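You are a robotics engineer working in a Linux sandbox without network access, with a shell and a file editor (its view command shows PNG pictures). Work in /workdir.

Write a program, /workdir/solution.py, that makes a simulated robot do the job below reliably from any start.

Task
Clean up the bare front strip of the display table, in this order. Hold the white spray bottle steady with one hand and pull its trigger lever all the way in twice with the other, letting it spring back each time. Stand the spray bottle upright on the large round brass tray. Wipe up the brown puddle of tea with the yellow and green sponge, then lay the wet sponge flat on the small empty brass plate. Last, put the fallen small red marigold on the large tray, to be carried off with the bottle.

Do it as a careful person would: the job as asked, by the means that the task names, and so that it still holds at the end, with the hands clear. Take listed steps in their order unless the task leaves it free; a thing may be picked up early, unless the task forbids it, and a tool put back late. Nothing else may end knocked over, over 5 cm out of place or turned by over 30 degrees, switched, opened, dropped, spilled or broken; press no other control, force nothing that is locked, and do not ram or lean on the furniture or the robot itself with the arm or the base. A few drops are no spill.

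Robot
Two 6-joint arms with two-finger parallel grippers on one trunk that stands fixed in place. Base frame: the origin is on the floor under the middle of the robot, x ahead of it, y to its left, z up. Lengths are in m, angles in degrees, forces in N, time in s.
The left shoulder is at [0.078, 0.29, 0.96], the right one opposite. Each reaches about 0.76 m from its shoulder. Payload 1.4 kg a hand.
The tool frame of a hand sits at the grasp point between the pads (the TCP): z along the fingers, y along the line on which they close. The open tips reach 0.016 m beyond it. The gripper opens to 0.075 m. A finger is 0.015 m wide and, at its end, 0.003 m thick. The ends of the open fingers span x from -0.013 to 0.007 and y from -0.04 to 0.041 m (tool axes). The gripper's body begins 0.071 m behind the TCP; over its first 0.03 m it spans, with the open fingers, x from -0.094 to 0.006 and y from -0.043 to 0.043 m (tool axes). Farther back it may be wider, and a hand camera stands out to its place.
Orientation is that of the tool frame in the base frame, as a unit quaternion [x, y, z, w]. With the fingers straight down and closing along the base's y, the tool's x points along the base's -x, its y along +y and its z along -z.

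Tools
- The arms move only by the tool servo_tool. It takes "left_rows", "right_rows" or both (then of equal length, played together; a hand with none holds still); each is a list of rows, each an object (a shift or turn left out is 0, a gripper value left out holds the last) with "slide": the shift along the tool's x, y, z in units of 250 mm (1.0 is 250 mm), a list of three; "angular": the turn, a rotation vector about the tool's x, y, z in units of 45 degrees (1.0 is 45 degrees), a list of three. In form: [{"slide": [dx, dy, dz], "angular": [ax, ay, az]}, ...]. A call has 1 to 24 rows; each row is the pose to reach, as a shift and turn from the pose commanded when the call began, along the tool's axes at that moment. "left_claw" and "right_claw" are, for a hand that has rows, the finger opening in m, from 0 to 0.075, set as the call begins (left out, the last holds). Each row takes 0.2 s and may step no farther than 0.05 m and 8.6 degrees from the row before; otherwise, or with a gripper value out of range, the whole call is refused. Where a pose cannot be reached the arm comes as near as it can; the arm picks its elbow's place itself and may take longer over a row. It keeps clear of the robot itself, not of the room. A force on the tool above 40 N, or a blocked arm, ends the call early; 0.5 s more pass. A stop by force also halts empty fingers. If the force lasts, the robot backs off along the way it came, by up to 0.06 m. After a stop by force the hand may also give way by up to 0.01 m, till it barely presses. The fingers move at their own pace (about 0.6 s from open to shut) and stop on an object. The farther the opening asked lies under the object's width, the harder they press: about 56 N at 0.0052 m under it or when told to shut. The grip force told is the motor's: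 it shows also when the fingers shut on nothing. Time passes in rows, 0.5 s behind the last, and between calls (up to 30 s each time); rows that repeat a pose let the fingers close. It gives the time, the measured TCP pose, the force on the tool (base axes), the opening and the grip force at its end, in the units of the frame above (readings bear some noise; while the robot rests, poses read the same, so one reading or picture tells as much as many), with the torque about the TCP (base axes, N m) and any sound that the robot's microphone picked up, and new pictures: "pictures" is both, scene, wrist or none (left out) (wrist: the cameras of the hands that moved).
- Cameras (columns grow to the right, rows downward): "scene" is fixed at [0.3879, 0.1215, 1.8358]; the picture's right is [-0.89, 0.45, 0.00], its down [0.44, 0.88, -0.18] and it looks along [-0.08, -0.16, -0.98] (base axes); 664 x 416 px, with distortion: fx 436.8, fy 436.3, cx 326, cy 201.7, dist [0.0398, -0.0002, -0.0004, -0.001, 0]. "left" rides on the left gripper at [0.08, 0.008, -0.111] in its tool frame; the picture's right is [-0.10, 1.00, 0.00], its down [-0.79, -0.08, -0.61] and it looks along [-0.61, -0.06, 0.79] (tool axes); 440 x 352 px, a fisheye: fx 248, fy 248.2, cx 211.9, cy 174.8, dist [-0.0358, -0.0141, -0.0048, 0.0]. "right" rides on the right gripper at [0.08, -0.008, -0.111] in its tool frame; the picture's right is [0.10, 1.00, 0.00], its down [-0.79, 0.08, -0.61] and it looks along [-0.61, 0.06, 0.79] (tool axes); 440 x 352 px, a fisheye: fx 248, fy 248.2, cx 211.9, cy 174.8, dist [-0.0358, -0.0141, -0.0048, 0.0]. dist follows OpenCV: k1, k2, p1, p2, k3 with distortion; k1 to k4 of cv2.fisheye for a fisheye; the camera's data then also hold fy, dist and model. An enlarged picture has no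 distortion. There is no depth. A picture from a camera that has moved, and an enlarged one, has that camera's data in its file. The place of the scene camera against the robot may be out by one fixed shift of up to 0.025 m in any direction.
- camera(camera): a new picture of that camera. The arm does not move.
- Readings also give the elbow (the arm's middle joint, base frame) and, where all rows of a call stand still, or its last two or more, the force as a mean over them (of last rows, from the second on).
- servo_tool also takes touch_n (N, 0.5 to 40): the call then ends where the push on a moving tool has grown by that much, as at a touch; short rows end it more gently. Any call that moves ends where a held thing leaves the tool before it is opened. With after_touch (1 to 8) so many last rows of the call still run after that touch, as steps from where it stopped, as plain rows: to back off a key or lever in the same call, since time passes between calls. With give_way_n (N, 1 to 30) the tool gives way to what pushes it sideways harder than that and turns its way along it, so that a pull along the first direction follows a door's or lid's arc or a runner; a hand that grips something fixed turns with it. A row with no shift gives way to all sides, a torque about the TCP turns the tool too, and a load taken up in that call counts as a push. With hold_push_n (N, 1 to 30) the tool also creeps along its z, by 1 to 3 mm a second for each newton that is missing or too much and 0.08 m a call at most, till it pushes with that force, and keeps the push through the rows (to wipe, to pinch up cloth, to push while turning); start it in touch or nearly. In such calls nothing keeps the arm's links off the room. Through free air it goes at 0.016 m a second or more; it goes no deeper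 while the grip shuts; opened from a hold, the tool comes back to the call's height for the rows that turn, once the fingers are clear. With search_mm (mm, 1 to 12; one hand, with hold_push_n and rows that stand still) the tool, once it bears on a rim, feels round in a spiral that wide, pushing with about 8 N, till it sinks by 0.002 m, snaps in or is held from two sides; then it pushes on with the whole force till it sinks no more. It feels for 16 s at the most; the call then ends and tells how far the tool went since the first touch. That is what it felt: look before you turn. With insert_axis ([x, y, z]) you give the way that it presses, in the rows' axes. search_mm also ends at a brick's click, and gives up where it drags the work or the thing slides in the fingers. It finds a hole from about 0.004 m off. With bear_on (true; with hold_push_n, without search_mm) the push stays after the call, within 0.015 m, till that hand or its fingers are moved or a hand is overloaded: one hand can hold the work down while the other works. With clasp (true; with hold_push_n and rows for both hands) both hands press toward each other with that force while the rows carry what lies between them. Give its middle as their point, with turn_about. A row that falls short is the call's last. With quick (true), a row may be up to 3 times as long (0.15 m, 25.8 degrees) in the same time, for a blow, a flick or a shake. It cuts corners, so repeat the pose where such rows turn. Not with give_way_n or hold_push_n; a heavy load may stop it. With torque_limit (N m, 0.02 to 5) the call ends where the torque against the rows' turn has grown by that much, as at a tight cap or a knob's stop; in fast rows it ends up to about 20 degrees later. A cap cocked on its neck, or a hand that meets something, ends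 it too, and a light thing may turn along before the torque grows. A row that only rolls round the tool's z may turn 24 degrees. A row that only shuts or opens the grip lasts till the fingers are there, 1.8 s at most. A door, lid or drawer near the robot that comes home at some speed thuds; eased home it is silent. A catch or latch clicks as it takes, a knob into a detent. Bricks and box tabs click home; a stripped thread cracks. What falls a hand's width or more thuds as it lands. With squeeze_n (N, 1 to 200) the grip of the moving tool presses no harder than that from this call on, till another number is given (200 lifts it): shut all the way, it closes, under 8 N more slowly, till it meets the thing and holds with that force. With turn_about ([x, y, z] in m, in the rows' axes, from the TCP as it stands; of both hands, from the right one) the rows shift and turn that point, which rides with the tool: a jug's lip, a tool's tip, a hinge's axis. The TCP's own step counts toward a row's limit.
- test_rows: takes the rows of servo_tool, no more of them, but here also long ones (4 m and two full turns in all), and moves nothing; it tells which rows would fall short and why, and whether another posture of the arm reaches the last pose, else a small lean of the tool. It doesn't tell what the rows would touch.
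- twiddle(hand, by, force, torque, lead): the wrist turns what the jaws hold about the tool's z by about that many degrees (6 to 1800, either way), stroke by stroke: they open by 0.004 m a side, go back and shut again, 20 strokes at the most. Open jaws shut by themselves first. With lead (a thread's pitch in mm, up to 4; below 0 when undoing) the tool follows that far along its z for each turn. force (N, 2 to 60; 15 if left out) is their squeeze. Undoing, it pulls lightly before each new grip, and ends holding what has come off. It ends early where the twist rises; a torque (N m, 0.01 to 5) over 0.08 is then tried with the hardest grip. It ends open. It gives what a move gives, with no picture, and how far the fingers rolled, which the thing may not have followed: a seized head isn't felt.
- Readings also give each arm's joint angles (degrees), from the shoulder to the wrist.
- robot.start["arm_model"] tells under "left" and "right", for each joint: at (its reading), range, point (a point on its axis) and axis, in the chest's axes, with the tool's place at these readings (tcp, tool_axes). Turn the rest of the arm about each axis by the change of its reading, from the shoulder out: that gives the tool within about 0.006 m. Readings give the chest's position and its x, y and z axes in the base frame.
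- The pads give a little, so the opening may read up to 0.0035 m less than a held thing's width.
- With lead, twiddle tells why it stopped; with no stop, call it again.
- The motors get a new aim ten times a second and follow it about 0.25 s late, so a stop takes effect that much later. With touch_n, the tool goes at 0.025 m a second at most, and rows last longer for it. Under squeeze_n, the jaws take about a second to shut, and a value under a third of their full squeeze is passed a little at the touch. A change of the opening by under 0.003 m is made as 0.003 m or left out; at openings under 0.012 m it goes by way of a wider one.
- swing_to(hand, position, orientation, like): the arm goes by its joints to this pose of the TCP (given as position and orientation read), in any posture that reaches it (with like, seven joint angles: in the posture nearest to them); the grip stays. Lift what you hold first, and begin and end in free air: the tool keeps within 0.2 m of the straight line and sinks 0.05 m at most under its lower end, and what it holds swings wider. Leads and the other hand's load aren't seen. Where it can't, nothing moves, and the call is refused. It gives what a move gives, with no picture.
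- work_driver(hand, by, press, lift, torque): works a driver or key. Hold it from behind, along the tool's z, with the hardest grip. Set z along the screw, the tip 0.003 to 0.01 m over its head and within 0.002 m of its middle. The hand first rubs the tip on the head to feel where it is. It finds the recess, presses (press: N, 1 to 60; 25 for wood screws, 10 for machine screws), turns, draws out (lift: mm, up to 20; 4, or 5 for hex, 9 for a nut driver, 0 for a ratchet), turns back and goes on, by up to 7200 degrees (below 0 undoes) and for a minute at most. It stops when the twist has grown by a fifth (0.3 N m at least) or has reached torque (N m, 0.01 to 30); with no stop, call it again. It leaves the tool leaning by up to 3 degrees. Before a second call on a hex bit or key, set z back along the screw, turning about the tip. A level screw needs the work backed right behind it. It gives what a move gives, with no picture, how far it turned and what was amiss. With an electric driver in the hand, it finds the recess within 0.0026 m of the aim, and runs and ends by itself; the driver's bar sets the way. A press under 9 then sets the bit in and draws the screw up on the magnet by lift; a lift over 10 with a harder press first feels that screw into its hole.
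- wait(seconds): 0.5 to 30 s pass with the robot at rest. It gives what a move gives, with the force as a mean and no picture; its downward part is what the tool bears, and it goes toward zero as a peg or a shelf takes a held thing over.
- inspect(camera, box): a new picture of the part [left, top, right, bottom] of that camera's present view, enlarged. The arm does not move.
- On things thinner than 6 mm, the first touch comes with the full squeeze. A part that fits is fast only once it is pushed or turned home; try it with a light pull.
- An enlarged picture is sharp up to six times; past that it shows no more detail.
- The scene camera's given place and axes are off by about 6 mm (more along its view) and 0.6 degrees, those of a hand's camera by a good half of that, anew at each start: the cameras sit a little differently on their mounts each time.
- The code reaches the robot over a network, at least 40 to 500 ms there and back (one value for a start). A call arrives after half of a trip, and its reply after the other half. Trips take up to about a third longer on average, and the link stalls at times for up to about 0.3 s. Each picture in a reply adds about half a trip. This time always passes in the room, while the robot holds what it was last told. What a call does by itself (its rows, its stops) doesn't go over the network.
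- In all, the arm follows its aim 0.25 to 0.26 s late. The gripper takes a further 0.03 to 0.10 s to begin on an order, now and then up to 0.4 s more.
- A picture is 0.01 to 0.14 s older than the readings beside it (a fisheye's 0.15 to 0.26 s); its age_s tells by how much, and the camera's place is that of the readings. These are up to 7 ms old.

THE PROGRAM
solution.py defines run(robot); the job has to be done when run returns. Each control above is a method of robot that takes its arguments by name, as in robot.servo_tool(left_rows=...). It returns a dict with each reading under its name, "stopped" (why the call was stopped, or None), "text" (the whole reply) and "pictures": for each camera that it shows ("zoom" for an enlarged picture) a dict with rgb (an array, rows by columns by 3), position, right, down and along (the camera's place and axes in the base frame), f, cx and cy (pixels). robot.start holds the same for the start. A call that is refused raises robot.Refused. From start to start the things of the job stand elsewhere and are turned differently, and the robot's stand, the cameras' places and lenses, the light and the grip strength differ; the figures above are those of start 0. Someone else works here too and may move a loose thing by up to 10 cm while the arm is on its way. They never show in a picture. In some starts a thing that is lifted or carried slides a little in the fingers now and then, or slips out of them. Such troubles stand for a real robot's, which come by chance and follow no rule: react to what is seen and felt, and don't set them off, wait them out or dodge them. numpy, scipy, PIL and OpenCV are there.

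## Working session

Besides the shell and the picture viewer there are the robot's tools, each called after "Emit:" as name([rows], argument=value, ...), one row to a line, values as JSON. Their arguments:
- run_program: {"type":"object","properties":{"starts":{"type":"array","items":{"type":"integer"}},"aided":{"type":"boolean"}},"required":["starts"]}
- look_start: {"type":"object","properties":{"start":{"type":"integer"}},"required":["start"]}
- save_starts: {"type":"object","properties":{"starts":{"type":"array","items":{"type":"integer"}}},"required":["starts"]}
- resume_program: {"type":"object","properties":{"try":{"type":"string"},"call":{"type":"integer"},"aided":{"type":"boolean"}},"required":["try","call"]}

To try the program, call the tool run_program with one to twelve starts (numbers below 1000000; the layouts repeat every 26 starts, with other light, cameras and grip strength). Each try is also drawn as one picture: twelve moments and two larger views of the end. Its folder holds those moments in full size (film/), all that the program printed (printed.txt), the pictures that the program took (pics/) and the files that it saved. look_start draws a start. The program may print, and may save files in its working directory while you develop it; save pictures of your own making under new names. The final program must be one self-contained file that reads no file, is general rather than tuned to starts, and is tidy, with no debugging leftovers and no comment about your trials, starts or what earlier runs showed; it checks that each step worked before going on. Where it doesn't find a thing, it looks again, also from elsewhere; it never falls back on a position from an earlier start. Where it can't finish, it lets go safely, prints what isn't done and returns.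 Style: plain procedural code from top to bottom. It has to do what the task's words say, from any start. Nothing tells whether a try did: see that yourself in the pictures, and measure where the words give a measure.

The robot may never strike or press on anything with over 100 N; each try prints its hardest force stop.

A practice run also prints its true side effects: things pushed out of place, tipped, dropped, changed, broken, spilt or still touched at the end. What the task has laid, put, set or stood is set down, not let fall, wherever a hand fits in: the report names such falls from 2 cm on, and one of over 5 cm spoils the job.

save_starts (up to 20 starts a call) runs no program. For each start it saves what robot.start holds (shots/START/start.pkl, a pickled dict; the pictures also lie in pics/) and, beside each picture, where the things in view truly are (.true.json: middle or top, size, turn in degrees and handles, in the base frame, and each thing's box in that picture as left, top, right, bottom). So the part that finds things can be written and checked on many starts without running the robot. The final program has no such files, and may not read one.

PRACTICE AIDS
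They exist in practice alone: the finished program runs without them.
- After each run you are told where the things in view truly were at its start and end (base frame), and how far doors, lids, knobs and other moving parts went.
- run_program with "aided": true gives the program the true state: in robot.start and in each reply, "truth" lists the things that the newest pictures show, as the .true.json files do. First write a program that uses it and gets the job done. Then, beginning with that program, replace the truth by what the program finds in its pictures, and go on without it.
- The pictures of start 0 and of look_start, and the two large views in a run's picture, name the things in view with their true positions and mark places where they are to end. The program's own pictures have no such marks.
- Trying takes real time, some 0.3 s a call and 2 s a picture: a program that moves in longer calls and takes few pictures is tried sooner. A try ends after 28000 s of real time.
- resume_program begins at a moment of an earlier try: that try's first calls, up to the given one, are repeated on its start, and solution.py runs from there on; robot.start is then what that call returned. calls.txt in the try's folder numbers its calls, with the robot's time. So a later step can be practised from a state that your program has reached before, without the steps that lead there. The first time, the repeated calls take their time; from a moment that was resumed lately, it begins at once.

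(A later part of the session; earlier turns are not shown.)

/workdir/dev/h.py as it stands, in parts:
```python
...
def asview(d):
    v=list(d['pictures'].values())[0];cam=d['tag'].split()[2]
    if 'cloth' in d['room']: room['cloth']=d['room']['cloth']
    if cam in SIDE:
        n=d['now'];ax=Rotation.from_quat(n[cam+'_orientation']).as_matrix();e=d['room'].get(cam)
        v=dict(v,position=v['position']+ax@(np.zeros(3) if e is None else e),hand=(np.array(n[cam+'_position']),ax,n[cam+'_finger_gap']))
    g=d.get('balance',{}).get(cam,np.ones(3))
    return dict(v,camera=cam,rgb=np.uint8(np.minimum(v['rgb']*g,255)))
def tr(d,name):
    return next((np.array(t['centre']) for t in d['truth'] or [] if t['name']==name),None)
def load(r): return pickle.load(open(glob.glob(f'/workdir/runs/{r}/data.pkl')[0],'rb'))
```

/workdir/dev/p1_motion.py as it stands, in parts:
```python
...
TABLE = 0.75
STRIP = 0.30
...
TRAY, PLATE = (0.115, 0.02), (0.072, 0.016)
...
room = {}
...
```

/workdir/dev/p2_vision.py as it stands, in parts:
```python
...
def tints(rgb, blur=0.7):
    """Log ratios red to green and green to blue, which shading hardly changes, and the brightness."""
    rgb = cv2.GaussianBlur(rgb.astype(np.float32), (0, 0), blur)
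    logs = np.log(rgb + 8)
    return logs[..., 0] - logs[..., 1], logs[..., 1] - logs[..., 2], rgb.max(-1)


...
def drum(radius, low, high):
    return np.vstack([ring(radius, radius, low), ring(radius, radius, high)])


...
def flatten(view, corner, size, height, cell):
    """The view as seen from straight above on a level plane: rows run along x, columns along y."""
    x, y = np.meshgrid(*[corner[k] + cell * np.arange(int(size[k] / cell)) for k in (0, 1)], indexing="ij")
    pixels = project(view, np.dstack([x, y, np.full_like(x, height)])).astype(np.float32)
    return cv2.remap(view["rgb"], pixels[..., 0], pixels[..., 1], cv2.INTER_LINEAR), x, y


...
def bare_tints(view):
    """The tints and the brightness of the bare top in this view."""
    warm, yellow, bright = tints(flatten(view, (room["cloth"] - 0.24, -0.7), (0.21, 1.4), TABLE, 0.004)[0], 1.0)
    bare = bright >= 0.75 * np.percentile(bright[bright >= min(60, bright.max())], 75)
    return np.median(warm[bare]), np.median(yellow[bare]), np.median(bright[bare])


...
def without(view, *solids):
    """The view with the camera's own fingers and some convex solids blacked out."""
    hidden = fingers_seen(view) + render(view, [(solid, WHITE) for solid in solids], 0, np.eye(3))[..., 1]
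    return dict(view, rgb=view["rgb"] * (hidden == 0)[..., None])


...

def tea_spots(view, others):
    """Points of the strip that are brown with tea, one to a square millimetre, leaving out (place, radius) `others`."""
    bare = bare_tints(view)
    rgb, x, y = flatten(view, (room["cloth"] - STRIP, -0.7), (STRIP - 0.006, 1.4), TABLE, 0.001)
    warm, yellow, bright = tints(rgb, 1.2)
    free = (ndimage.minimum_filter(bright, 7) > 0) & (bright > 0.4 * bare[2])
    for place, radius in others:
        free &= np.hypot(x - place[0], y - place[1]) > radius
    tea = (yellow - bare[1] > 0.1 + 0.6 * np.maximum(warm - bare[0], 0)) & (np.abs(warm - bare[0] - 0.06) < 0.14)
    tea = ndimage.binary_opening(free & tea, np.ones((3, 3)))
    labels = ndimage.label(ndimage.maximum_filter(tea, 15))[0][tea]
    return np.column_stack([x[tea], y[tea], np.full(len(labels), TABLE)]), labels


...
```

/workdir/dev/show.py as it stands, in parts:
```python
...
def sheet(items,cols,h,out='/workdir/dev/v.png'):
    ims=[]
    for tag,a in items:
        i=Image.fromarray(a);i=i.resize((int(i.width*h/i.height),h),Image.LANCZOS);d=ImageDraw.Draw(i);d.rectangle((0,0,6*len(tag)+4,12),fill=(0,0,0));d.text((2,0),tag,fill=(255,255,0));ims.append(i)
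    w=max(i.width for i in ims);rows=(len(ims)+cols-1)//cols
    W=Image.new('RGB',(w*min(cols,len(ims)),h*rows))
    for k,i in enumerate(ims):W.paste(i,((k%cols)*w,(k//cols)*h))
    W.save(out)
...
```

```bash
cd /workdir && sed -n 1,420p dev/p3_task.py
```

```text
def look(robot, camera, around=None, half=0.08):
    """A new picture; with `around`, enlarged to `half` metres on each side of that point."""
    view = robot.camera(camera=camera)["pictures"][camera]
    if camera in SIDE and mount[camera] is None and gap(camera) > 0.07:
        mount[camera] = mount_error(view, *tool(camera), gap(camera))
    if around is not None:
        middle, size = project(view, around), half * scale_at(view, around)
        limit = np.array(view["rgb"].shape[1::-1])
        box = np.r_[np.clip(middle - size, 0, limit - 40), np.clip(middle + size, 40, limit)]
        view = robot.inspect(camera=camera, box=[int(edge) for edge in box])["pictures"]["zoom"]
    if camera in SIDE:
        error = np.zeros(3) if mount[camera] is None else mount[camera]
        view = dict(view, position=view["position"] + tool(camera)[1] @ error, hand=(*tool(camera), gap(camera)))
    return dict(view, camera=camera, rgb=np.uint8(np.minimum(view["rgb"] * balance[camera], 255)))


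def search(robot, find, near=None):
    """What `find` makes of the first view in which it succeeds: from above, from above again, then from each hand."""
    for camera, around in (("scene", None), ("scene", near), ("left", None), ("right", None)):
        if camera in SIDE:
            fold_to(robot, camera, -25 * SIDE[camera])
        found = find(look(robot, camera, around, 0.2))
        note("search", find.__name__, camera, found)
        if camera in SIDE:
            park(robot, camera)
        if found:
            return dict(found, camera=camera)
    return None


def find_bottle(robot, view):
    """The standing bottle, confirmed in an enlarged picture."""
    tried = []
    for guess, _ in bottle_from_above(view):
        if len(tried) < 3 and all(apart(guess, other) > 0.08 for other in tried):
            tried.append(guess)
            close = look(robot, view["camera"], guess - 0.03 * UP, 0.16)
            for place, yaw in bottle_from_above(close)[:3]:
                found = fit_bottle(close, place, yaw, [0.01, 0.01, view_slack(close), 15, *[view_lean(close)] * 2, 0.01])
                note("candidate", found)
                if found and found["match"][0] > 0.58 and found["match"][1] > 0.7:
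                    return found
    return None


def search_bottle(robot):
    return search(robot, lambda view: find_bottle(robot, view))


def apart(first, second):
    return np.linalg.norm((first - second)[:2])


def for_hand(hand, thing):
    """Where this hand's readings put a thing: the fixed camera and each arm are a little off."""
    return thing["place"] + shift[hand] * (thing["camera"] == "scene")


def learn_shift(hand, seen, place):
    """Take the hand's offset from a thing seen both ways, if it is one that the mounts and joints can explain."""
    if seen["camera"] == "scene" and apart(place, seen["place"]) < 0.07:
        shift[hand] = (place - seen["place"]) * [1, 1, 0]
    note("shift", hand, shift[hand])


def let_go(robot, hand, away, opening=0.075):
    """Open the fingers and draw the hand back."""
    grip(robot, hand, opening)
    move(robot, hand, tool(hand)[0] + away)


def bottle_near(robot, hand, place, yaw):
    found = bottle_from_hand(look(robot, hand, place + 0.012 * UP), place, yaw)
    note("bottle_near", hand, found)
    return found if found and found["match"][0] > 0.5 and found["match"][1] > 0.2 else None


def roll_to(bottle, azimuth):
    """The roll that sets a hand square to the bottle as its own camera sees it."""
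    return np.clip(bottle["lean"] @ heading(azimuth), -6, 6)


def head_point(place, yaw):
    return place + 0.008 * heading(yaw) + 0.039 * UP


def head_leeway(hand, place, azimuth, pitch):
    if abs(wrap(azimuth - outward(hand, place))) > 85:
        return -90
    return min(leeway(hand, head_point(place, azimuth) - back * heading(azimuth), attitude(azimuth, pitch))
               for back in (0.0, 0.11))


def liftable(place, pitch):
    return head_leeway("left", place + 0.04 * UP, outward("left", place), pitch) > 7


def plan_head_grip(bottle):
    """The hand, azimuth and pitch for taking the bottle by its head: the left hand if it can."""
    pitches = {"left": [pitch for pitch in (25, 15) if liftable(bottle["place"], pitch)], "right": (25, 15)}
    options = [(abs(skew) + 15 * (hand == "right") + 0.8 * (25 - pitch), hand, wrap(bottle["yaw"] + facing + skew), pitch)
               for hand in SIDE for facing in (0, 180) for skew in range(-24, 25, 6) for pitch in pitches[hand]]
    return next((option[1:] for option in sorted(options)
                 if head_leeway(option[1], bottle["place"], *option[2:]) > 6), None)


def take_bottle(robot, hand, seen, azimuth, pitch):
    """Home in on the bottle's head and grip it by its flat sides."""
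    place, yaw = for_hand(hand, seen), seen["yaw"]
    reach(robot, hand, head_point(place, yaw) - 0.13 * heading(azimuth), attitude(azimuth, pitch), 0.0, claw=0.075)
    if seen["camera"] == "scene":
        again = find_bottle(robot, look(robot, "scene"))
        if again and (apart(again["place"], seen["place"]) > 0.012 or abs(wrap(again["yaw"] - yaw)) > 12):
            return None
    for back, slack in ((0.085, 0.08), (0.0, 0.02)):
        near = bottle_near(robot, hand, place, yaw)
        if near is None or apart(near["place"], place) > slack:
            return None
        place, axes = near["place"], attitude(azimuth, pitch, roll_to(near, azimuth))
        if not settle(robot, hand, head_point(place, near["yaw"]) - back * heading(azimuth), axes):
            let_go(robot, hand, -0.06 * heading(azimuth))
            return None
    grip(robot, hand, 0.0, 6, squeeze_n=200)
    if not 0.017 < gap(hand) < 0.03:
        let_go(robot, hand, -0.1 * heading(azimuth))
        return None
    facing = 180 * (abs(wrap(yaw - azimuth)) > 90)
    place = tool(hand)[0] - head_point(0, azimuth + facing)
    learn_shift(hand, seen, place)
    note("peek")
    return dict(hand=hand, place=place, azimuth=azimuth, share=0, facing=facing, pitch=pitch,
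                roll=roll_to(near, azimuth), swerve=azimuth - outward(hand, place))


def hold_pose(bottle, place, azimuth):
    """The pose of the hand on the upright bottle with its collar at `place` and the fingers pointing to `azimuth`.

    The roll measured at the grip counts for less the farther the wrist has turned since."""
    turned = azimuth - outward(bottle["hand"], place) - bottle["swerve"]
    roll = bottle["roll"] * max(0, np.cos(np.radians(turned)))
    return head_point(place, azimuth + bottle["facing"]), attitude(azimuth, bottle["pitch"], roll)


def lead_bottle(robot, bottle, *legs):
    """Lead the held bottle along legs of (collar place, azimuth, share of its weight borne, rows), easing each one.

    True if it got there and is still held."""
    hand, state, waypoints = bottle["hand"], np.r_[bottle["place"], bottle["azimuth"], bottle["share"]], []
    for place, azimuth, share, rows in legs:
        start, end = state, np.r_[place, azimuth, share]
        for part in np.arange(1, rows + 1) / rows:
            state = start + (end - start) * (part - np.sin(2 * np.pi * part) / 12)
            waypoints.append(braced(hand, *hold_pose(bottle, state[:3], state[3]), state[4] * BOTTLE_WEIGHT))
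    bottle.update(place=state[:3], azimuth=state[3], share=state[4])
    arrived = command(robot, hand, waypoints, 0.049, 8.4)
    note("peek")
    return arrived and gap(hand) > 0.015


def spin_bottle(robot, bottle, place, azimuth):
    """Turn the held bottle where it stands, or slide it to a place nearby, with part of its weight taken off."""
    rows = 2 + int(abs(azimuth - bottle["azimuth"]) / 5 + apart(place, bottle["place"]) / 0.008)
    return lead_bottle(robot, bottle, (bottle["place"], bottle["azimuth"], 0.4, 3), (place, azimuth, 0.4, rows),
                       (place, azimuth, 0, 3))


def release_bottle(robot, bottle, height):
    """Bring the hand square over the bottle's foot, the collar at `height`, and only then let go."""
    hand = bottle["hand"]
    for _ in range(3):
        place, axes = tool(hand)
        azimuth = azimuth_of(axes[:, 1]) - 90
        lean = axes @ hold_pose(bottle, place, azimuth)[1].T
        foot = place - lean @ head_point(COLLAR * UP, azimuth + bottle["facing"])
        note("release", turn_of(lean), foot)
        if gap(hand) < 0.015 or (np.linalg.norm(turn_of(lean)) < 3 and foot[2] + COLLAR < height + 0.012):
            break
        command(robot, hand, [hold_pose(bottle, np.r_[foot[:2], height - 0.003], azimuth)], 0.01, 2)
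        note("peek")
    let_go(robot, hand, -0.11 * heading(azimuth))


def turn_for_left(robot, bottle):
    """With the right hand, turn the bottle, and draw it nearer if need be, so that the left hand can take it."""
    toward = -heading(outward("left", bottle["place"]))
    place = next(bottle["place"] + way * toward for way in np.arange(0, 0.3, 0.02)
                 if liftable(bottle["place"] + (way - 0.01) * toward, 15) or way > 0.15)
    azimuth = max(range(-60, 11, 5), key=lambda option: min(head_leeway("left", place, option, 15),
                                                            head_leeway("right", place, option, bottle["pitch"])))
    spin_bottle(robot, bottle, place, azimuth)
    release_bottle(robot, bottle, place[2])


def lever_point(place, yaw, azimuth):
    """Between the neck and the lever, low enough for the fingers to pass under the head."""
    return place + 0.016 * heading(yaw) - 0.024 * UP - 0.007 * heading(azimuth)


def lever_is_back(robot, near):
    found = fit_bottle(look(robot, "right", near["place"] + 0.012 * UP), near["place"], near["yaw"],
                       [0.008, 0.008, 0.008, 3, 3, 3, 20], 10.0)
    note("lever", found and found["pulled"], found and found["match"])
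    return found is not None and found["pulled"] < 8


def pull_trigger(robot, bottle):
    """With the right hand, pinch the lever against the neck of the held bottle and let it spring back, till twice done."""
    place = bottle["place"] - shift["left"] + shift["right"]
    yaw, azimuth = bottle["azimuth"] + bottle["facing"], bottle["azimuth"] + 90
    start = lever_point(place, yaw, azimuth) - 0.11 * heading(azimuth)
    pitch = next((pitch for pitch in (0, 5, 10, 15) if leeway("right", start, attitude(azimuth, pitch)) > 3), 20)
    reach(robot, "right", start, attitude(azimuth, pitch), 0.0, claw=0.075)
    for back in (0.06, 0.035, 0.0):
        near = bottle_near(robot, "right", place, yaw)
        if near is None:
            break
        place, square = near["place"], azimuth + np.clip(wrap(near["yaw"] - yaw), -6, 6)
        axes = turn(5 * np.cross(heading(yaw), UP)) @ attitude(square, pitch, roll_to(near, square))
        if not settle(robot, "right", lever_point(place, near["yaw"], square) - back * heading(square), axes, 0.0015):
            break
    else:
        shift["right"] = (place - bottle["place"] + shift["left"]) * [1, 1, 0]
        while room["pulls"] < 2 and gap("left") > 0.015:
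            grip(robot, "right", 0.0, 8, squeeze_n=200)
            pulled = now["heard"] == "click" or 0.04 < gap("right") < 0.055
            grip(robot, "right", 0.075, 6)
            room["pulls"] += pulled
            if not (pulled and lever_is_back(robot, near)):
                break
    let_go(robot, "right", -0.1 * heading(azimuth))
    park(robot, "right")


def carry_to_tray(robot, bottle):
    """Lift the held bottle over the tray, see that the tray is still there, and stand the bottle off its middle."""
    height, place = bottle["place"][2], bottle["place"]
    tray = find_tray(look(robot, "scene"))
    tray = dict(tray, camera="scene") if tray else room["tray"]
    legs = [(place + 0.04 * UP, bottle["azimuth"], 1.05, 7)]
    for _ in range(3):
        azimuth = outward("left", tray["place"]) - 30
        goal = np.r_[for_hand("left", tray)[:2], height + DISH_FLOOR] + 0.012 * heading(azimuth + 90)
        rows = min(17, 5 + int(apart(goal, bottle["place"]) / 0.02))
        note("goal", goal, azimuth)
        if not lead_bottle(robot, bottle, *legs, (goal + 0.035 * UP, azimuth, 1, rows)):
            return height
        legs, again = [], find_tray(look(robot, "scene"))
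        note("tray again", again)
        if again is None or apart(again["place"], tray["place"]) < 0.015:
            break
        tray = dict(again, camera="scene")
    lead_bottle(robot, bottle, (goal - 0.01 * UP, azimuth, 1, 12), (goal - 0.003 * UP, azimuth, 0, 8))
    return goal[2]


def stands_on(tray, bottle):
    foot = ring(0.053, 0.029, 0, 2.6) @ turn(UP * bottle["yaw"]).T + bottle["place"]
    note("foot reach", max(apart(point, tray["place"]) for point in foot))
    return max(apart(point, tray["place"]) for point in foot) < TRAY[0] - 0.016


def do_bottle(robot):
    """Pull the trigger twice and stand the bottle on the tray."""
    note("watch", "spray bottle")
    for attempts_left in range(7, -1, -1):
        seen, room["tray"] = search_bottle(robot), search(robot, find_tray)
        if seen is None or room["tray"] is None:
            return False
        if room["pulls"] >= 2 and stands_on(room["tray"], seen):
            return True
        plan = plan_head_grip(seen)
        note("plan", plan)
        if plan is None or not attempts_left:
            return False
        hand = plan[0]
        bottle = take_bottle(robot, hand, seen, *plan[1:])
        if bottle and hand == "right":
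            turn_for_left(robot, bottle)
        elif bottle:
            height = bottle["place"][2]
            if spin_bottle(robot, bottle, bottle["place"], outward(hand, bottle["place"])):
                for _ in range(2):
                    if room["pulls"] < 2:
                        pull_trigger(robot, bottle)
                if room["pulls"] >= 2:
                    height = carry_to_tray(robot, bottle)
            release_bottle(robot, bottle, height)
        park(robot, hand)


def take_from_table(robot, hand, seen, find, plan, above, squeeze):
    """Home in on a thing with the hand's camera, close on it with the TCP `above` its origin, and lift it a little.

    `plan` gives the azimuth and pitch for a thing, or None. Gives the TCP's height at the grip and the pitch."""
    thing = dict(seen, place=for_hand(hand, seen))
    grasp = plan(thing)
    if grasp is None:
        return None
    hover = thing["place"] + (above + 0.065) * UP - 0.03 * heading(grasp[0])
    reach(robot, hand, hover, attitude(*grasp), 0.08, claw=0.075)
    for clearance, slack in ((0.035, 0.025 if seen["camera"] == "scene" else 0.07), (0.0, 0.02)):
        expected, thing = thing["place"], find(dict(look(robot, hand), near=thing["place"]))
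        note("near", thing)
        grasp = thing and plan(thing)
        if grasp is None:
            return None
        if apart(thing["place"], expected) > slack:
            park(robot, hand)
            again = find(look(robot, "scene"))
            if again and apart(again["place"], seen["place"]) < 0.008:
                learn_shift(hand, seen, thing["place"])
            return None
        place, axes = thing["place"] + (above + clearance) * UP, attitude(*grasp)
        if not settle(robot, hand, place, axes, step=0.01):
            let_go(robot, hand, 0.08 * UP)
            return None
    learn_shift(hand, seen, thing["place"])
    grip(robot, hand, 0.0, 10, squeeze_n=squeeze)
    height = tool(hand)[0][2]
    settle(robot, hand, np.r_[place[:2], height + 0.03], axes, 0.006)
    if not holding(hand):
        let_go(robot, hand, 0.05 * UP)
        return None
    note("peek")
    return height, grasp[1]


def holding(hand):
    return 0.008 < gap(hand) < 0.068


def carry(robot, hand, place, axes, within=0.004):
    return settle(robot, hand, place, axes, within, step=0.02) and holding(hand)


def set_down(robot, hand, height, opening=0.075):
    """Lower what the hand holds till it rests, let go and draw back."""
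    place, axes = tool(hand)
    settle(robot, hand, np.r_[place[:2], height + 0.006], axes, 0.003, 2, 0.008)
    move(robot, hand, np.r_[place[:2], height - 0.003], step=0.005)
    note("peek")
    let_go(robot, hand, 0.06 * UP - 0.03 * axes[:, 2], opening)


def plan_sponge_grip(sponge, places):
    """Across the sponge, as steeply as lets the right hand reach all the places."""
    facing = outward("right", sponge["place"])
    azimuth = facing + wrap(sponge["yaw"] - facing, 180)
    for pitch in (70, 60, 50, 43):
        poses = [(sponge["place"], azimuth)] + [(place + 0.04 * heading(outward("right", place)), outward("right", place))
                                                for place in places]
        if all(leeway("right", np.r_[place[:2], TABLE + 0.07], attitude(way, pitch)) > 6 for place, way in poses):
            return azimuth, pitch
    return None


def plan_wipe(tea, others, pitch):
    """The middle, radius and hand azimuth of a circling wipe that covers the tea and spares the (place, radius) `others`."""
    middle, tea = (tea.min(0) + tea.max(0)) / 2, tea[::1 + len(tea) // 600]
    points = np.vstack([tea] + [place for place, _ in others])[:, :2]
    offsets = np.stack(np.meshgrid(*[np.arange(-0.04, 0.041, 0.005)] * 2), -1).reshape(-1, 2)
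    options = []
    for swerve in range(-45, 61, 15):
        azimuth = outward("right", middle) + swerve
        room_left = leeway("right", middle + 0.04 * heading(azimuth - swerve) + 0.06 * UP, attitude(azimuth, pitch))
        local = (points - (middle[:2] + offsets)[:, None]) @ turn(UP * azimuth)[:2, :2]
        outside = np.linalg.norm(np.maximum(np.abs(local) - np.array(SPONGE[:2]) / 2 + 0.007, 0), axis=-1) - 0.007
        for radius in (0.02, 0.025, 0.03):
            cover = radius - outside[:, :len(tea)].max(1)
            clear = (outside[:, len(tea):] - [size for _, size in others]).min(1, initial=1) - radius
            score = (2 * np.minimum(cover, 0.015) + np.minimum(clear, 0.012) - 0.03 * np.linalg.norm(offsets, axis=1)
                     - 0.1 * radius - 1e-5 * abs(swerve) + 0.002 * min(room_left - 6, 0))
            options.append((score.max(), *(middle[:2] + offsets[score.argmax()]), radius, azimuth))
    _, x, y, radius, azimuth = max(options)
    return np.array([x, y, TABLE]), radius, azimuth


def wipe(robot, middle, radius, axes, height):
    """Press the sponge down lightly and circle it twice, the command led out by as much as the sponge trails it."""
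    start = np.r_[middle[:2], height]
    if not carry(robot, "right", start + 0.025 * UP, axes):
        return False
    centre, commanded = aim["right"][0] + start - tool("right")[0], aim["right"][1]
    command(robot, "right", [(centre - 0.012 * UP, commanded)], 0.008)
    centre[2], trail = min(centre[2], aim["right"][0][2] + tool("right")[0][2] - height + 0.012) - 0.012, 0.015
    for _ in range(2):
        lap = [(centre + np.hypot(radius, trail) * heading(angle), commanded) for angle in range(0, 451, 20)]
        if not command(robot, "right", lap, 0.015):
            return False
        trail = np.clip(apart(tool("right")[0] - start, aim["right"][0] - centre), 0.005, 0.03)
        note("trail", trail, apart(tool("right")[0], start))
        note("peek")
    command(robot, "right", [(centre, commanded), (centre + 0.04 * UP, commanded)], 0.012)
    return holding("right")


def tea_left(robot, others):
    """What is still wet where the puddle was."""
    puddle = room["puddle"]
    points = tea_spots(look(robot, "scene", puddle["place"], 0.13), others)[0]
    reach_of_puddle = np.linalg.norm(puddle["points"] - puddle["place"], axis=1).max() + 0.025
    points = points[np.linalg.norm(points - puddle["place"], axis=1) < reach_of_puddle]
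    note("tea left", len(points))
    return points if len(points) > 25 else points[:0]


def do_sponge(robot):
    """Wipe up the tea and lay the sponge on the plate."""
    note("watch", "sponge")
    for attempts_left in range(8, -1, -1):
        sponge, plate = search(robot, find_sponge), search(robot, find_plate)
        if sponge is None or plate is None:
            return False
        if room["dry"] and apart(sponge["place"], plate["place"]) < 0.011 + 0.002 * room["laid"]:
            return True
        marigold = search(robot, find_marigold)
        others = [(room["tray"]["place"], TRAY[0]), (plate["place"], PLATE[0])]
        others += [(marigold["place"], 0.016)] if marigold else []
```

```bash
cd /workdir && sed -n 420,560p dev/p3_task.py; cat dev/p4_dev.py; cat dev/build.sh dev/ed.py dev/lg.sh dev/sp.sh dev/mk.sh; cat dev/e7.py
```

```text
        others += [(marigold["place"], 0.016)] if marigold else []
        hidden = [(place, radius + 0.011) for place, radius in others]
        room["puddle"] = room["puddle"] or search(robot, lambda view: find_puddle(view, hidden + [(sponge["place"], 0.06)]))
        if room["puddle"] is None or not attempts_left:
            return False
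        places = [for_hand("right", thing) for thing in (room["puddle"], plate)]
        taken = take_from_table(robot, "right", sponge, find_sponge, lambda found: plan_sponge_grip(found, places),
                                -0.004, 12)
        if taken:
            height, pitch = taken
            axes = attitude(outward("right", plate["place"]), pitch)
            over_plate = np.r_[for_hand("right", plate)[:2], height + 0.035]
            tea = room["puddle"]["points"]
            for _ in range(6):
                if room["dry"]:
                    break
                middle, radius, azimuth = plan_wipe(tea, others, pitch)
                note("wipe", middle, radius, azimuth)
                middle = for_hand("right", dict(room["puddle"], place=middle))
                if not (wipe(robot, middle, radius, attitude(azimuth, pitch), height)
                        and carry(robot, "right", over_plate, axes, 0.008)):
                    break
                tea = tea_left(robot, hidden)
                room["dry"] = len(tea) == 0
            if holding("right") and carry(robot, "right", over_plate, axes, 0.008):
                for _ in range(2):
                    held = sponge_pad(-0.034, 0.012) * [1.15, 1.2, 1] @ turn(UP * azimuth_of(axes[:, 2])).T
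                    view = without(look(robot, "right"), held + tool("right")[0])
                    near = find_plate(dict(view, near=over_plate))
                    note("plate near", near)
                    if near is None or not carry(robot, "right", np.r_[near["place"][:2], height + 0.028], axes, 0.003):
                        break
            set_down(robot, "right", height + DISH_FLOOR)
            room["laid"] += 1
        park(robot, "right")


def clear_of(bottle, place, azimuth, pitch):
    """The room between the standing bottle and a slanted hand with its TCP at `place`, as seen from above."""
    overhang = max(0.012, attitude(0, pitch)[0] @ [-0.094, 0, -0.071])
    spine = (bottle["place"] - place + np.outer([-0.024, 0, 0.024], heading(bottle["yaw"]))) @ turn(UP * azimuth)
    return np.hypot(np.maximum(spine[:, 0] - overhang, 0), np.maximum(np.abs(spine[:, 1]) - 0.047, 0)).min() - 0.03


def plan_marigold_grip(place, tray, bottle):
    """The azimuth and pitch that keep the left hand off the bottle, and its fingers off the tray's rim."""
    options = []
    for azimuth in outward("left", place) + np.arange(-60, 91, 15):
        off_rim = min(abs(apart(place + side * 0.039 * heading(azimuth + 90), tray) - TRAY[0]) for side in (-1, 1))
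        options += [(min(clear_of(bottle, place, azimuth, pitch), 0.05) + min(off_rim, 0.02) + 0.001 * pitch
                     - 0.0002 * abs(azimuth - outward("left", place)), azimuth, pitch) for pitch in (50, 45, 40)]
    return next((option[1:] for option in sorted(options, reverse=True)
                 if leeway("left", place + 0.05 * UP, attitude(*option[1:])) > 4), None)


def plan_marigold_spot(tray, bottle, pitch):
    """The way from the tray's middle to a spot on it, and the hand's azimuth there, well clear of the bottle."""
    options = [(min(clear_of(bottle, tray + radius * heading(side), azimuth, pitch), 0.035) - 0.4 * radius
                - 0.00005 * abs(wrap(side + 110)) - 0.00002 * abs(azimuth), radius, side, azimuth)
               for radius in (0.06, 0.068, 0.076) for side in range(-180, 180, 10) for azimuth in range(-60, 81, 10)]
    for _, radius, side, azimuth in sorted(options, reverse=True):
        spot = np.r_[tray[:2], TABLE + 0.05] + radius * heading(side)
        if all(leeway("left", spot - back * heading(azimuth), attitude(azimuth, pitch)) > 4 for back in (0, 0.06)):
            return radius * heading(side), azimuth
    return None


def carry_marigold(robot, tray, bottle, height, pitch):
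    """Bring the held marigold over a free spot on the tray, checking the tray's place on the way."""
    plan = plan_marigold_spot(tray, bottle, pitch)
    note("spot", plan, plan and clear_of(bottle, tray + plan[0], plan[1], pitch))
    if plan is None:
        return
    offset, azimuth = plan
    axes, middle = attitude(azimuth, pitch), np.r_[tray[:2], height + 0.033]
    if carry(robot, "left", middle + offset - 0.06 * heading(azimuth), axes, 0.008):
        body = drum(0.055, 0.012, 0.15) @ np.diag([1.15, 0.8, 1]) @ turn(UP * bottle["yaw"]).T
        view = without(look(robot, "left"), drum(0.022, -0.025, 0.012) + tool("left")[0],
                       body + np.r_[bottle["place"][:2], TABLE])
        near = find_tray(dict(view, near=tray))
        note("tray near", near, tray)
        carry(robot, "left", (np.r_[near["place"][:2], middle[2]] if near else middle) + offset, axes)


def do_marigold(robot):
    """Put the marigold on the tray, beside the bottle."""
    note("watch", "red marigold")
    for attempts_left in range(7, -1, -1):
        tray, bottle = search(robot, find_tray), search_bottle(robot)
        marigold = search(robot, find_marigold, tray and tray["place"])
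        if marigold is None or tray is None or bottle is None:
            return False
        if apart(marigold["place"], tray["place"]) < TRAY[0] - 0.014:
            return True
        if not attempts_left:
            return False

        def scenery():
            return for_hand("left", tray), dict(bottle, place=for_hand("left", bottle))
        taken = take_from_table(robot, "left", marigold, find_marigold,
                                lambda found: plan_marigold_grip(found["place"], *scenery()), 0.008, 6)
        if taken:
            carry_marigold(robot, *scenery(), *taken)
            set_down(robot, "left", taken[0] + DISH_FLOOR, 0.055)
        park(robot, "left")


def get_ready(robot):
    """Clear the view, find the strip and learn each camera's colours."""
    for hand in SIDE:
        park(robot, hand)
    cloth = search(robot, find_cloth)
    if cloth:
        room["cloth"] = cloth["place"][0]
        views = dict(robot.start["pictures"], scene=look(robot, "scene"))
        balance.update({camera: colour_gains(view) for camera, view in views.items()})
    return cloth is not None


def run(robot):
    now.update(robot.start)
    room.update(pulls=0, puddle=None, dry=False, laid=0)
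    balance.update(dict.fromkeys(robot.start["pictures"], np.ones(3)))
    for hand in SIDE:
        aim[hand], shift[hand] = tool(hand), np.zeros(3)
        mount[hand] = mount_error(robot.start["pictures"][hand], *tool(hand), gap(hand))
    done = set()
    try:
        if get_ready(robot):
            for step in [do_bottle, do_sponge, do_marigold] * 2:
                done.discard(step)
                if not step(robot):
                    break
                done.add(step)
    except robot.Refused as refusal:
        print("A move was refused:", refusal)
    left_over = [text for text, finished in (
        ("pulling the trigger twice", room["pulls"] >= 2), ("standing the bottle on the tray", do_bottle in done),
        ("wiping up the tea", room["dry"]), ("laying the sponge on the plate", do_sponge in done),
        ("putting the marigold on the tray", do_marigold in done)) if not finished]
    print("Not done: " + "; ".join(left_over) if left_over else "The whole job is done.")


import pickle
np.set_printoptions(precision=4, suppress=True, linewidth=220)
DATA = []
ROBOT = []
WATCH = ["spray bottle"]
LOG = open("log.txt", "w")


def brief(value):
    if isinstance(value, dict):
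        return "{" + " ".join(f"{k}={len(v) if k == 'points' else brief(np.round(v[:2], 1) if k == 'lean' else v)}" for k, v in value.items() if k not in ("hold", "pulled", "axes")) + "}"
    if isinstance(value, (float, np.floating)):
        return f"{value:.4g}"
    if isinstance(value, (tuple, list)):
        return "(" + " ".join(brief(v) for v in value) + ")"
    return str(value)


def note(*what):
    if what[0] == "watch":
        WATCH[:] = what[1:]
        return
    if what[0] == "peek":
        ROBOT[0].camera(camera="scene")
        return
    print("   #", *[brief(w) for w in what], file=LOG, flush=True)


class Logged:
    def __init__(self, robot):
        self.robot, self.start, self.Refused, self.count = robot, robot.start, robot.Refused, 0

    def __getattr__(self, name):
        def call(**options):
            import inspect
            reply = getattr(self.robot, name)(**options)
            self.count += 1
            who = [f.function for f in inspect.stack()[1:5] if f.function not in ("command", "move", "sweep", "call")][:2]
            text = f"{self.count} {'<'.join(who)}"
            for hand in SIDE:
                if hand + "_rows" in options:
                    rows = options[hand + "_rows"]
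                    want = tool(hand)[0] + tool(hand)[1] @ np.array(rows[-1]["slide"]) * 0.25
                    cmd = aim[hand][0] + aim[hand][1] @ np.array(rows[-1]["slide"]) * 0.25
                    axes = Rotation.from_quat(reply[hand + "_orientation"]).as_matrix()
                    text += (f" {hand[0]} n{len(rows)} at {np.array(reply[hand + '_position'])} err {np.round((reply[hand + '_position'] - want) * 1000, 1)}"
                             f" sag {np.round((reply[hand + '_position'] - cmd) * 1000).astype(int)} az {azimuth_of(axes[:, 1]) - 90:.1f} p {-np.degrees(np.arcsin(axes[2, 2])):.1f} r {np.degrees(np.arcsin(axes[2, 1])):.1f}"
                             f" F {reply[hand + '_contact_force']} gap {reply[hand + '_finger_gap']} {reply[hand + '_grip_force']}")
            if reply.get("stopped"):
                text += " STOP " + str(reply["stopped"])
            extra = [l for l in reply["text"].splitlines() if not l.startswith(("stops so", "left_", "right_", "chest", "time_s", "stopped", "left j", "right j")) and name == "servo_tool"]
            text += " | ".join([""] + extra)[:300]
            if reply.get("pictures"):
                DATA.append(dict(tag=f"{self.count} {name} {options.get('camera')} {who[-1]}", pictures=reply["pictures"], truth=reply.get("truth"),
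                                 now={k: v for k, v in now.items() if k not in ("pictures", "truth", "text", "arm_model")}, room=dict(room, **mount), balance=dict(balance)))
                text += f" {name} {options.get('camera')}"
                if name == "camera":
                    for t in reply.get("truth") or []:
                        if t["name"] in WATCH:
                            text += f" T:{t['name'][:5]} {t['centre']} y{t.get('yaw')} t{t.get('tilt')} z{t.get('foot_top_z', [0])[0]}"
                        if t["name"] == "spray bottle trigger" and "spray bottle" in WATCH:
                            text += f" trig {t['now']}"
            if name != "inspect":
                print(text, file=LOG, flush=True)
            return reply
        return call


plain_run = run


def run(robot):
    try:
        ROBOT.append(Logged(robot))
        plain_run(ROBOT[0])
    finally:
        pickle.dump(DATA, open("data.pkl", "wb"))
        pickle.dump(now["arm_model"], open("arm.pkl", "wb"))
#!/bin/bash
# dev build (with logging); "final" strips note(...) lines and the logging wrapper
cd /workdir
if [ "$1" = final ]; then cat dev/p1_motion.py dev/p2_vision.py dev/p3_task.py | grep -v '^ *note(' > solution.py
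else cat dev/p1_motion.py dev/p2_vision.py dev/p3_task.py dev/p4_dev.py > solution.py; fi
python3 -m py_compile solution.py && wc -l solution.py
p1,p2,p3,p4='/workdir/dev/p1_motion.py','/workdir/dev/p2_vision.py','/workdir/dev/p3_task.py','/workdir/dev/p4_dev.py'
def sub(path,old,new,n=1):
    s=open(path).read(); assert s.count(old)==n,(old,s.count(old)); open(path,'w').write(s.replace(old,new))
#!/bin/bash
# compact log: dev/lg.sh rundir [grep -v pattern]
grep -v "settle<\|fold_to<\|look<search\|look<bottle_near\|look<find_bottle${2:+\\|$2}" /workdir/runs/$1*/log.txt | sed 's/ err \[[^]]*\]//; s/  */ /g' | cut -c1-${W:-170}
#!/bin/bash
# log from the first "foot reach" on, compact
W=200 dev/lg.sh $1 "candidate\|bottle_near${2:+\\|$2}" | awk '/foot reach/{f=1} f' | sed 's/ p [-0-9.]* r [-0-9.]*//; s/yNone tNone z0//; s/lean=\[[^]]*\]//; s/yaw=[-0-9.]*e-[0-9]*//; s/take_from_table/tft/; s/ camera / /; s/place=//; s/  */ /g' | cut -c1-150
#!/bin/bash
# usage: dev/mk.sh RUN script  -> experiment solution.py for resume; script defines trial(robot)
cd /workdir; python3 - "$1" "$2" <<'PY'
import pickle,sys,numpy as np
d=pickle.load(open(f'runs/{sys.argv[1]}/data.pkl','rb'))[-1]
import re
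s=int(re.search(r'start(\d+)',sys.argv[1])[1])
S=pickle.load(open(f'runs/{sys.argv[1]}/arm.pkl','rb')) if __import__('os').path.exists(f'runs/{sys.argv[1]}/arm.pkl') else pickle.load(open(f'shots/{s%26}/start.pkl','rb'))['arm_model']
L=lambda v: None if v is None else [float(x) for x in v]
head=f'''
def run(robot):
    now.update(arm_model={S!r}); now.update(robot.start)
    room.update(cloth={float(d['room']['cloth'])}, pulls=2, puddle=None, dry=False, laid=0)
    balance.update({{k: np.array(v) for k, v in { {k:L(v) for k,v in d['balance'].items()}!r}.items()}})
    mount.update({{k: None if v is None else np.array(v) for k, v in { {k:L(d['room'][k]) for k in ('left','right')}!r}.items()}})
    for hand in SIDE:
        aim[hand], shift[hand] = tool(hand), np.zeros(3)
    trial(robot)
'''
src=''.join(open(f'dev/{p}').read() for p in ('p1_motion.py','p2_vision.py','p3_task.py'))
open('solution.py','w').write(src+head+open(sys.argv[2]).read()+open('dev/p4_dev.py').read())
PY
python3 -m py_compile solution.py

def truth_of(robot, name):
    return next((t["centre"] for t in robot.camera(camera="scene")["truth"] if t["name"] == name), None)


def trial(robot):
    home = None
    for above, squeeze, claw in ((-0.009, 200, 0.052), (-0.009, 200, 0.048), (-0.004, 200, 0.052), (-0.009, 200, 0.044), (-0.004, 200, 0.048), (-0.009, 12, 0.0)):
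        for off, roll in ((0.004, 5), (-0.004, 5)):
            thing = find_sponge(look(robot, "right"))
            if thing is None:
                print("lost"); return
            az = azimuth_of(tool("right")[1][:, 1]) - 90
            az = az + wrap(thing["yaw"] - az, 180)
            home = thing["place"] if home is None else home
            axes = attitude(az, 70, roll)
            place = thing["place"] + above * UP + off * heading(az + 90)
            settle(robot, "right", place + 0.03 * UP, axes)
            settle(robot, "right", place, axes, step=0.01)
            look(robot, 'right')
            grip(robot, "right", claw, 10, squeeze_n=squeeze)
            g0, f0, h = gap("right"), now["right_grip_force"], tool("right")[0][2]
            settle(robot, "right", np.r_[place[:2], h + 0.03], axes, 0.006)
            z1, lift = truth_of(robot, "sponge")[2], tool("right")[0][2] - h
            ok = wipe(robot, home, 0.025, axes, h)
            z2, lift2 = truth_of(robot, "sponge")[2], tool("right")[0][2] - h
            print(above, squeeze, claw, off, "| gap", g0, f0, "dz", round(z1 - .766 - lift, 4), "| wiped", ok, gap("right"), now["right_grip_force"], "dz", round(z2 - .766 - lift2, 4))
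            look(robot, "right")
            carry(robot, "right", np.r_[home[:2], h + 0.02], attitude(az, 70))
            set_down(robot, "right", h)
            settle(robot, "right", np.r_[home[:2], h + 0.06] - 0.02 * heading(az), attitude(az, 70))
```

```bash
cd /workdir && cat dev/t16.py; cat dev/h.py; cat dev/pics.py; ls runs
```

```text
exec(open('/workdir/dev/h.py').read())
items=[]
def qmap(v,c):
    rgb,x,y=flatten(v,(room['cloth']-STRIP,c[1]-.11),(STRIP-.006,.22),TABLE,.001)
    warm,yellow,bright=tints(rgb,1.2)
    q=yellow-.75*warm;ok=(bright>100)&(bright<250)
    q0=np.median(q[ok]);q=(q-q0)*ok
    o=np.uint8(np.dstack([ramp(q,.04,.05),ramp(q,.07,.08),ramp(q,.1,.11)])*255)
    return np.hstack([rgb,o]),q0
for r,pat,k,gain in (('018_start109','camera scene search',-1,1),('018_start14','inspect scene tea_left',0,1),('018_start14','inspect scene tea_left',0,1.3),('018_start106','inspect scene tea_left',0,1),('018_start106','inspect scene tea_left',0,1.2),
                ('017_start104','inspect scene tea_left',0,1),('017_start105','inspect scene tea_left',0,1),('018_start107','inspect scene tea_left',0,1),('018_start108','inspect scene tea_left',0,1),('018_start110','camera scene search',1,1),('018_start108','camera scene search',1,1),('016_start18','inspect scene tea_left',0,1)):
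    d=[d for d in load(r) if re.search(pat,d['tag'])][k];v=asview(d);v['rgb']=np.uint8(np.minimum(v['rgb']*float(gain),255))
    m=next(tr(e,'red marigold') for e in load(r) if tr(e,'red marigold') is not None)
    im,q0=qmap(v,m);items.append((f'{r[9:]} x{gain} q0={q0:.3f}',im))
sheet(items,4,260)
import pickle,glob,sys,re,json,time
sys.path.insert(0,'/workdir/dev');from show import sheet
exec(open('/workdir/dev/p1_motion.py').read()+open('/workdir/dev/p2_vision.py').read())
np.set_printoptions(precision=2,suppress=True,linewidth=200)
def truth(s):
    T={}
    for c in ('scene','left','right'):
        for t in json.load(open(f'/workdir/shots/{s%26 if s>=40 else s}/pics/000_{c}.true.json'))['things']: T.setdefault(t['name'],t)
    return T
def overlay(view,d):
    im=view['rgb'].copy()
    for ch,col in((1,(0,255,0)),(0,(0,255,255))):
        cs,_=cv2.findContours(np.uint8(d[...,ch]>0.5),cv2.RETR_LIST,cv2.CHAIN_APPROX_NONE);cv2.drawContours(im,cs,-1,col,1)
    return im
from scipy.spatial.transform import Rotation
def asview(d):
    v=list(d['pictures'].values())[0];cam=d['tag'].split()[2]
    if 'cloth' in d['room']: room['cloth']=d['room']['cloth']
    if cam in SIDE:
        n=d['now'];ax=Rotation.from_quat(n[cam+'_orientation']).as_matrix();e=d['room'].get(cam)
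        v=dict(v,position=v['position']+ax@(np.zeros(3) if e is None else e),hand=(np.array(n[cam+'_position']),ax,n[cam+'_finger_gap']))
    g=d.get('balance',{}).get(cam,np.ones(3))
    return dict(v,camera=cam,rgb=np.uint8(np.minimum(v['rgb']*g,255)))
def tr(d,name):
    return next((np.array(t['centre']) for t in d['truth'] or [] if t['name']==name),None)
def load(r): return pickle.load(open(glob.glob(f'/workdir/runs/{r}/data.pkl')[0],'rb'))
# usage: pics.py COLS H run:regex[:max] ...
exec(open('/workdir/dev/h.py').read())
items=[]
for a in sys.argv[3:]:
    r,pat,*m=a.split(':')
    L=[d for d in load(r) if re.search(pat,d['tag'])][:int(m[0]) if m else 99]
    items+=[(r[9:]+' '+d['tag'],asview(d)['rgb']) for d in L]
sheet(items,int(sys.argv[1]),int(sys.argv[2]))
002_start1
004_start0
005_start14
006_start1
006_start6
007_start0
007_start10
007_start15
007_start17
007_start21
007_start7
007_start9
008_start0
008_start1
009_start0
009_start1
010_start1
011_start1
012_start0
013_start18
013_start9
014_start9
015_start9
016_start14
016_start18
017_start104
017_start105
017_start106
017_start14
018_start106
018_start107
018_start108
018_start109
018_start110
018_start14
019_start106
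020_start106
```

```bash
cd /workdir && python3 - <<'EOF'
exec(open('/workdir/dev/ed.py').read())
s=open(p2).read()
i=s.index('def tea_spots(')
s=s[:i]+'''def pillar(place, radius, height):
    """A round solid that stands on the table."""
    return drum(radius, TABLE, TABLE + height) + place * [1, 1, 0]


def tea_spots(view, level):
    """Points of the strip that are browner than the bare top by `level`, one to a square millimetre."""
    rgb, x, y = flatten(view, (room["cloth"] - STRIP + 0.006, -0.7), (STRIP - 0.012, 1.4), TABLE, 0.001)
    warm, yellow, bright = tints(rgb, 1.2)
    brown = yellow - 0.75 * warm
    telling = (ndimage.minimum_filter(rgb.max(-1), 9) > 0) & (bright > 0.42 * bare_tints(view)[2]) & (bright < 250)
    if telling.any():
        telling &= brown > np.median(brown[telling]) + level
    tea = ndimage.binary_opening(telling, np.ones((3, 3)))
    return np.column_stack([x[tea], y[tea], np.full(tea.sum(), TABLE)])


def find_puddle(view):
    """The densest patch of tea, with all its parts."""
    points = tea_spots(view, 0.07)
    sample = points[::20]
    crowd = (np.linalg.norm(sample[:, None] - sample[::1 + len(sample) // 500], axis=-1) < 0.045).sum(1)
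    if len(points) < 400 or crowd.max() < 15:
        return None
    for radius in (0.1, 0.085):
        sample = points[np.linalg.norm(points - np.mean(sample[crowd > 0.7 * crowd.max()] if radius == 0.1 else sample, 0), axis=1) < radius]
    return dict(place=(sample.min(0) + sample.max(0)) / 2, points=sample)
'''
open(p2,'w').write(s)
EOF
python3 - <<'EOF'
import json,glob
for s in (0,5):
    for t in json.load(open(f'/workdir/shots/{s}/pics/000_scene.true.json'))['things']: print(s,{k:v for k,v in t.items() if k!='box'})
EOF
cat dev/t15.py
```

```text
0 {'name': 'spray bottle', 'centre': [0.498, -0.168, 0.885], 'size': [0.111, 0.058, 0.27], 'yaw': -98.0, 'tilt': 0, 'foot_top_z': [0.75, 1.02]}
0 {'name': 'spray bottle trigger', 'centre': [0.503, -0.131, 0.975], 'handles': [[0.504, -0.124, 0.97]], 'moves': 'turns', 'axis': [-0.99, 0.13, 0.0], 'pivot': [0.503, -0.135, 0.998], 'now': -0.0, 'shut_open': [0.0, 20.0]}
0 {'name': 'large brass tray', 'centre': [0.441, 0.246, 0.76], 'size': [0.23, 0.23, 0.02], 'yaw': 166.0, 'tilt': 0, 'foot_top_z': [0.75, 0.77]}
0 {'name': 'sponge', 'centre': [0.392, -0.143, 0.766], 'corners': [[0.446, -0.137, 0.753], [0.366, -0.096, 0.753], [0.338, -0.149, 0.753], [0.418, -0.19, 0.779]], 'top_z': 0.782}
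0 {'name': 'empty brass plate', 'centre': [0.41, -0.361, 0.758], 'size': [0.144, 0.144, 0.016], 'yaw': -59.0, 'tilt': 0, 'foot_top_z': [0.75, 0.766]}
0 {'name': 'red marigold', 'centre': [0.413, 0.058, 0.762], 'size': [0.032, 0.032, 0.024], 'yaw': -113.0, 'tilt': 0, 'foot_top_z': [0.75, 0.774]}
0 {'name': 'clay dancer figurine', 'centre': [0.641, 0.287, 0.823], 'size': [0.045, 0.073, 0.135], 'yaw': 2.0, 'tilt': 0, 'foot_top_z': [0.756, 0.891]}
0 {'name': 'yellow sari doll', 'centre': [0.655, -0.049, 0.841], 'size': [0.085, 0.075, 0.17], 'yaw': 90.0, 'tilt': 0, 'foot_top_z': [0.756, 0.926]}
5 {'name': 'spray bottle', 'centre': [0.525, -0.03, 0.885], 'size': [0.111, 0.058, 0.27], 'yaw': -78.0, 'tilt': 0, 'foot_top_z': [0.75, 1.02]}
5 {'name': 'spray bottle trigger', 'centre': [0.518, 0.006, 0.975], 'handles': [[0.516, 0.013, 0.97]], 'moves': 'turns', 'axis': [-0.98, -0.21, 0.0], 'pivot': [0.519, 0.002, 0.998], 'now': -0.0, 'shut_open': [0.0, 20.0]}
5 {'name': 'large brass tray', 'centre': [0.464, 0.348, 0.76], 'size': [0.23, 0.23, 0.02], 'yaw': 98.0, 'tilt': 0, 'foot_top_z': [0.75, 0.77]}
5 {'name': 'sponge', 'centre': [0.344, -0.047, 0.766], 'corners': [[0.375, -0.091, 0.753], [0.373, -0.002, 0.753], [0.313, -0.003, 0.753], [0.315, -0.092, 0.767]], 'top_z': 0.782}
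5 {'name': 'empty brass plate', 'centre': [0.472, -0.207, 0.758], 'size': [0.144, 0.144, 0.016], 'yaw': -112.0, 'tilt': 0, 'foot_top_z': [0.75, 0.766]}
5 {'name': 'red marigold', 'centre': [0.498, 0.08, 0.762], 'size': [0.032, 0.032, 0.024], 'yaw': 121.0, 'tilt': 0, 'foot_top_z': [0.75, 0.774]}
5 {'name': 'yellow sari doll', 'centre': [0.662, 0.051, 0.841], 'size': [0.085, 0.075, 0.17], 'yaw': 90.0, 'tilt': 0, 'foot_top_z': [0.756, 0.926]}
5 {'name': 'carousel switch', 'centre': [0.674, -0.429, 0.802], 'handles': [[0.673, -0.429, 0.808]], 'moves': 'turns', 'axis': [0.0, 1.0, 0.0], 'pivot': [0.675, -0.429, 0.8], 'now': -0.0, 'shut_open': [0.0, 24.0]}
5 {'name': 'umbrella switch', 'centre': [0.674, -0.382, 0.802], 'handles': [[0.673, -0.382, 0.808]], 'moves': 'turns', 'axis': [0.0, 1.0, 0.0], 'pivot': [0.675, -0.382, 0.8], 'now': -0.0, 'shut_open': [0.0, 24.0]}
5 {'name': 'lights switch', 'centre': [0.675, -0.476, 0.802], 'handles': [[0.677, -0.476, 0.808]], 'moves': 'turns', 'axis': [0.0, 1.0, 0.0], 'pivot': [0.675, -0.476, 0.8], 'now': 24.0, 'shut_open': [0.0, 24.0]}
5 {'name': 'swing switch', 'centre': [0.674, -0.335, 0.802], 'handles': [[0.673, -0.335, 0.808]], 'moves': 'turns', 'axis': [0.0, 1.0, 0.0], 'pivot': [0.675, -0.335, 0.8], 'now': -0.0, 'shut_open': [0.0, 24.0]}
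# scene detectors on all parked-arm search pictures of recent runs
exec(open('/workdir/dev/h.py').read())
import os
for r in sorted(glob.glob('/workdir/runs/*/data.pkl')):
    r=r.split('/')[-2]
    if int(r[:3])<int(sys.argv[1]): continue
    L=[d for d in load(r) if 'camera scene search' in d['tag'] and 'cloth' in d['room']]
    if not L: continue
    out=[]
    for d in (L[1],L[-1]):
        v=asview(d);o=''
        for name,find in (('large brass tray',find_tray),('empty brass plate',find_plate),('sponge',find_sponge),('red marigold',find_marigold)):
            f=find(v);t=tr(d,name)
            o+=' None' if f is None else f" {np.round((f['place']-t)[:2]*1000).astype(int) if t is not None else '?'}{f['match']:.2f}".replace('[ ','[').replace('  ',' ')
        out.append(o)
    print(r[4:],round(float(bare_tints(v)[2])),*out,sep=' |')
```

```bash
cd /workdir && python3 - <<'EOF'
exec(open('/workdir/dev/ed.py').read())
s=open(p2).read()
i=s.index('def tea_spots(')
s=s[:i]+'''def tea_map(view, level):
    """Where the strip is browner than its bare top by `level`, in square millimetres, and the place of each of them."""
    rgb, x, y = flatten(view, (room["cloth"] - STRIP + 0.006, -0.7), (STRIP - 0.012, 1.4), TABLE, 0.001)
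    warm, yellow, bright = tints(rgb, 1.2)
    brown = yellow - 0.75 * warm
    tea = (ndimage.minimum_filter(rgb.max(-1), 9) > 0) & (bright > 0.42 * bare_tints(view)[2]) & (bright < 250)
    if tea.any():
        tea &= brown > np.median(brown[tea]) + level
    return ndimage.binary_opening(tea, np.ones((3, 3))), np.dstack([x, y, np.full_like(x, TABLE)])


def find_puddle(view):
    """The densest patch of tea, with the parts of it that glare cuts off."""
    tea, places = tea_map(view, 0.07)
    density = ndimage.gaussian_filter(np.float32(tea), 25)
    labels = ndimage.label(density > 0.15 * density.max())[0]
    points = places[tea & (labels == labels.flat[density.argmax()])]
    return dict(place=(points.min(0) + points.max(0)) / 2, points=points) if len(points) > 400 else None
'''
open(p2,'w').write(s)
EOF
cat > dev/t17.py <<'EOF'
# puddle finding on parked-arm scene pictures of runs, with truth for masks
exec(open('/workdir/dev/h.py').read())
items=[]
for r in sorted(glob.glob('/workdir/runs/*/data.pkl')):
    r=r.split('/')[-2]
    if not int(sys.argv[1])<=int(r[:3])<=int(sys.argv[2]): continue
    L=[d for d in load(r) if 'camera scene search' in d['tag'] and 'cloth' in d['room'] and 'puddle' in d['room'] and d['room']['puddle'] is None]
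    if not L: continue
    d=L[-1];v=asview(d)
    sol=[]
    for find,rad,h in ((find_tray,TRAY[0]+.006,.022),(find_plate,PLATE[0]+.006,.018),(find_sponge,.06,.034),(find_marigold,.022,.026)):
        f=find(v)
        if f: sol.append(pillar(f['place'],rad,h))
    b=tr(d,'spray bottle')
    if b is not None: sol.append(pillar(b,.065,.28))
    w=without(v,*sol);p=find_puddle(w)
    rgb,x,y=flatten(v,(room['cloth']-STRIP+.006,-.7),(STRIP-.012,1.4),TABLE,.001)
    t,_=tea_map(w,.07);t2,_=tea_map(w,.045);im=rgb.copy();im[t2]=(0,0,255);im[t]=(0,255,0)
    if p:
        ij=np.int32(np.round((p['points'][:,:2]-[x[0,0],y[0,0]])*1000));im[ij[:,0],ij[:,1]]=(255,0,0)
    print(r,p and (p['place'][:2],len(p['points']),np.ptp(p['points'],axis=0)[:2]*1000),t.sum(),t2.sum())
    items.append((r,im[:,150:-150]))
sheet(items,3,150)
EOF
python3 dev/t17.py 16 18
```

```text
016_start14 (array([0.41, 0.  ]), 4743, array([81., 97.])) 4743 5663
016_start18 (array([ 0.45, -0.05]), 4855, array([ 73., 102.])) 8581 9552
017_start104 (array([ 0.39, -0.05]), 4909, array([ 75., 101.])) 6686 8926
017_start105 (array([0.38, 0.06]), 4131, array([66., 99.])) 4131 4901
017_start106 (array([0.46, 0.07]), 5112, array([ 81., 102.])) 5112 5660
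017_start14 (array([0.41, 0.  ]), 5093, array([80., 97.])) 5093 5824
018_start106 (array([0.46, 0.07]), 5108, array([ 81., 101.])) 5108 5673
018_start107 (array([0.41, 0.01]), 4515, array([ 82., 101.])) 4779 5864
018_start108 (array([ 0.44, -0.02]), 4872, array([ 73., 104.])) 4872 5661
018_start109 (array([0.41, 0.08]), 2949, array([ 83., 102.])) 2949 3939
018_start110 (array([0.33, 0.07]), 5239, array([ 78., 103.])) 5239 5899
018_start14 (array([0.41, 0.  ]), 5064, array([80., 97.])) 5064 5819
```

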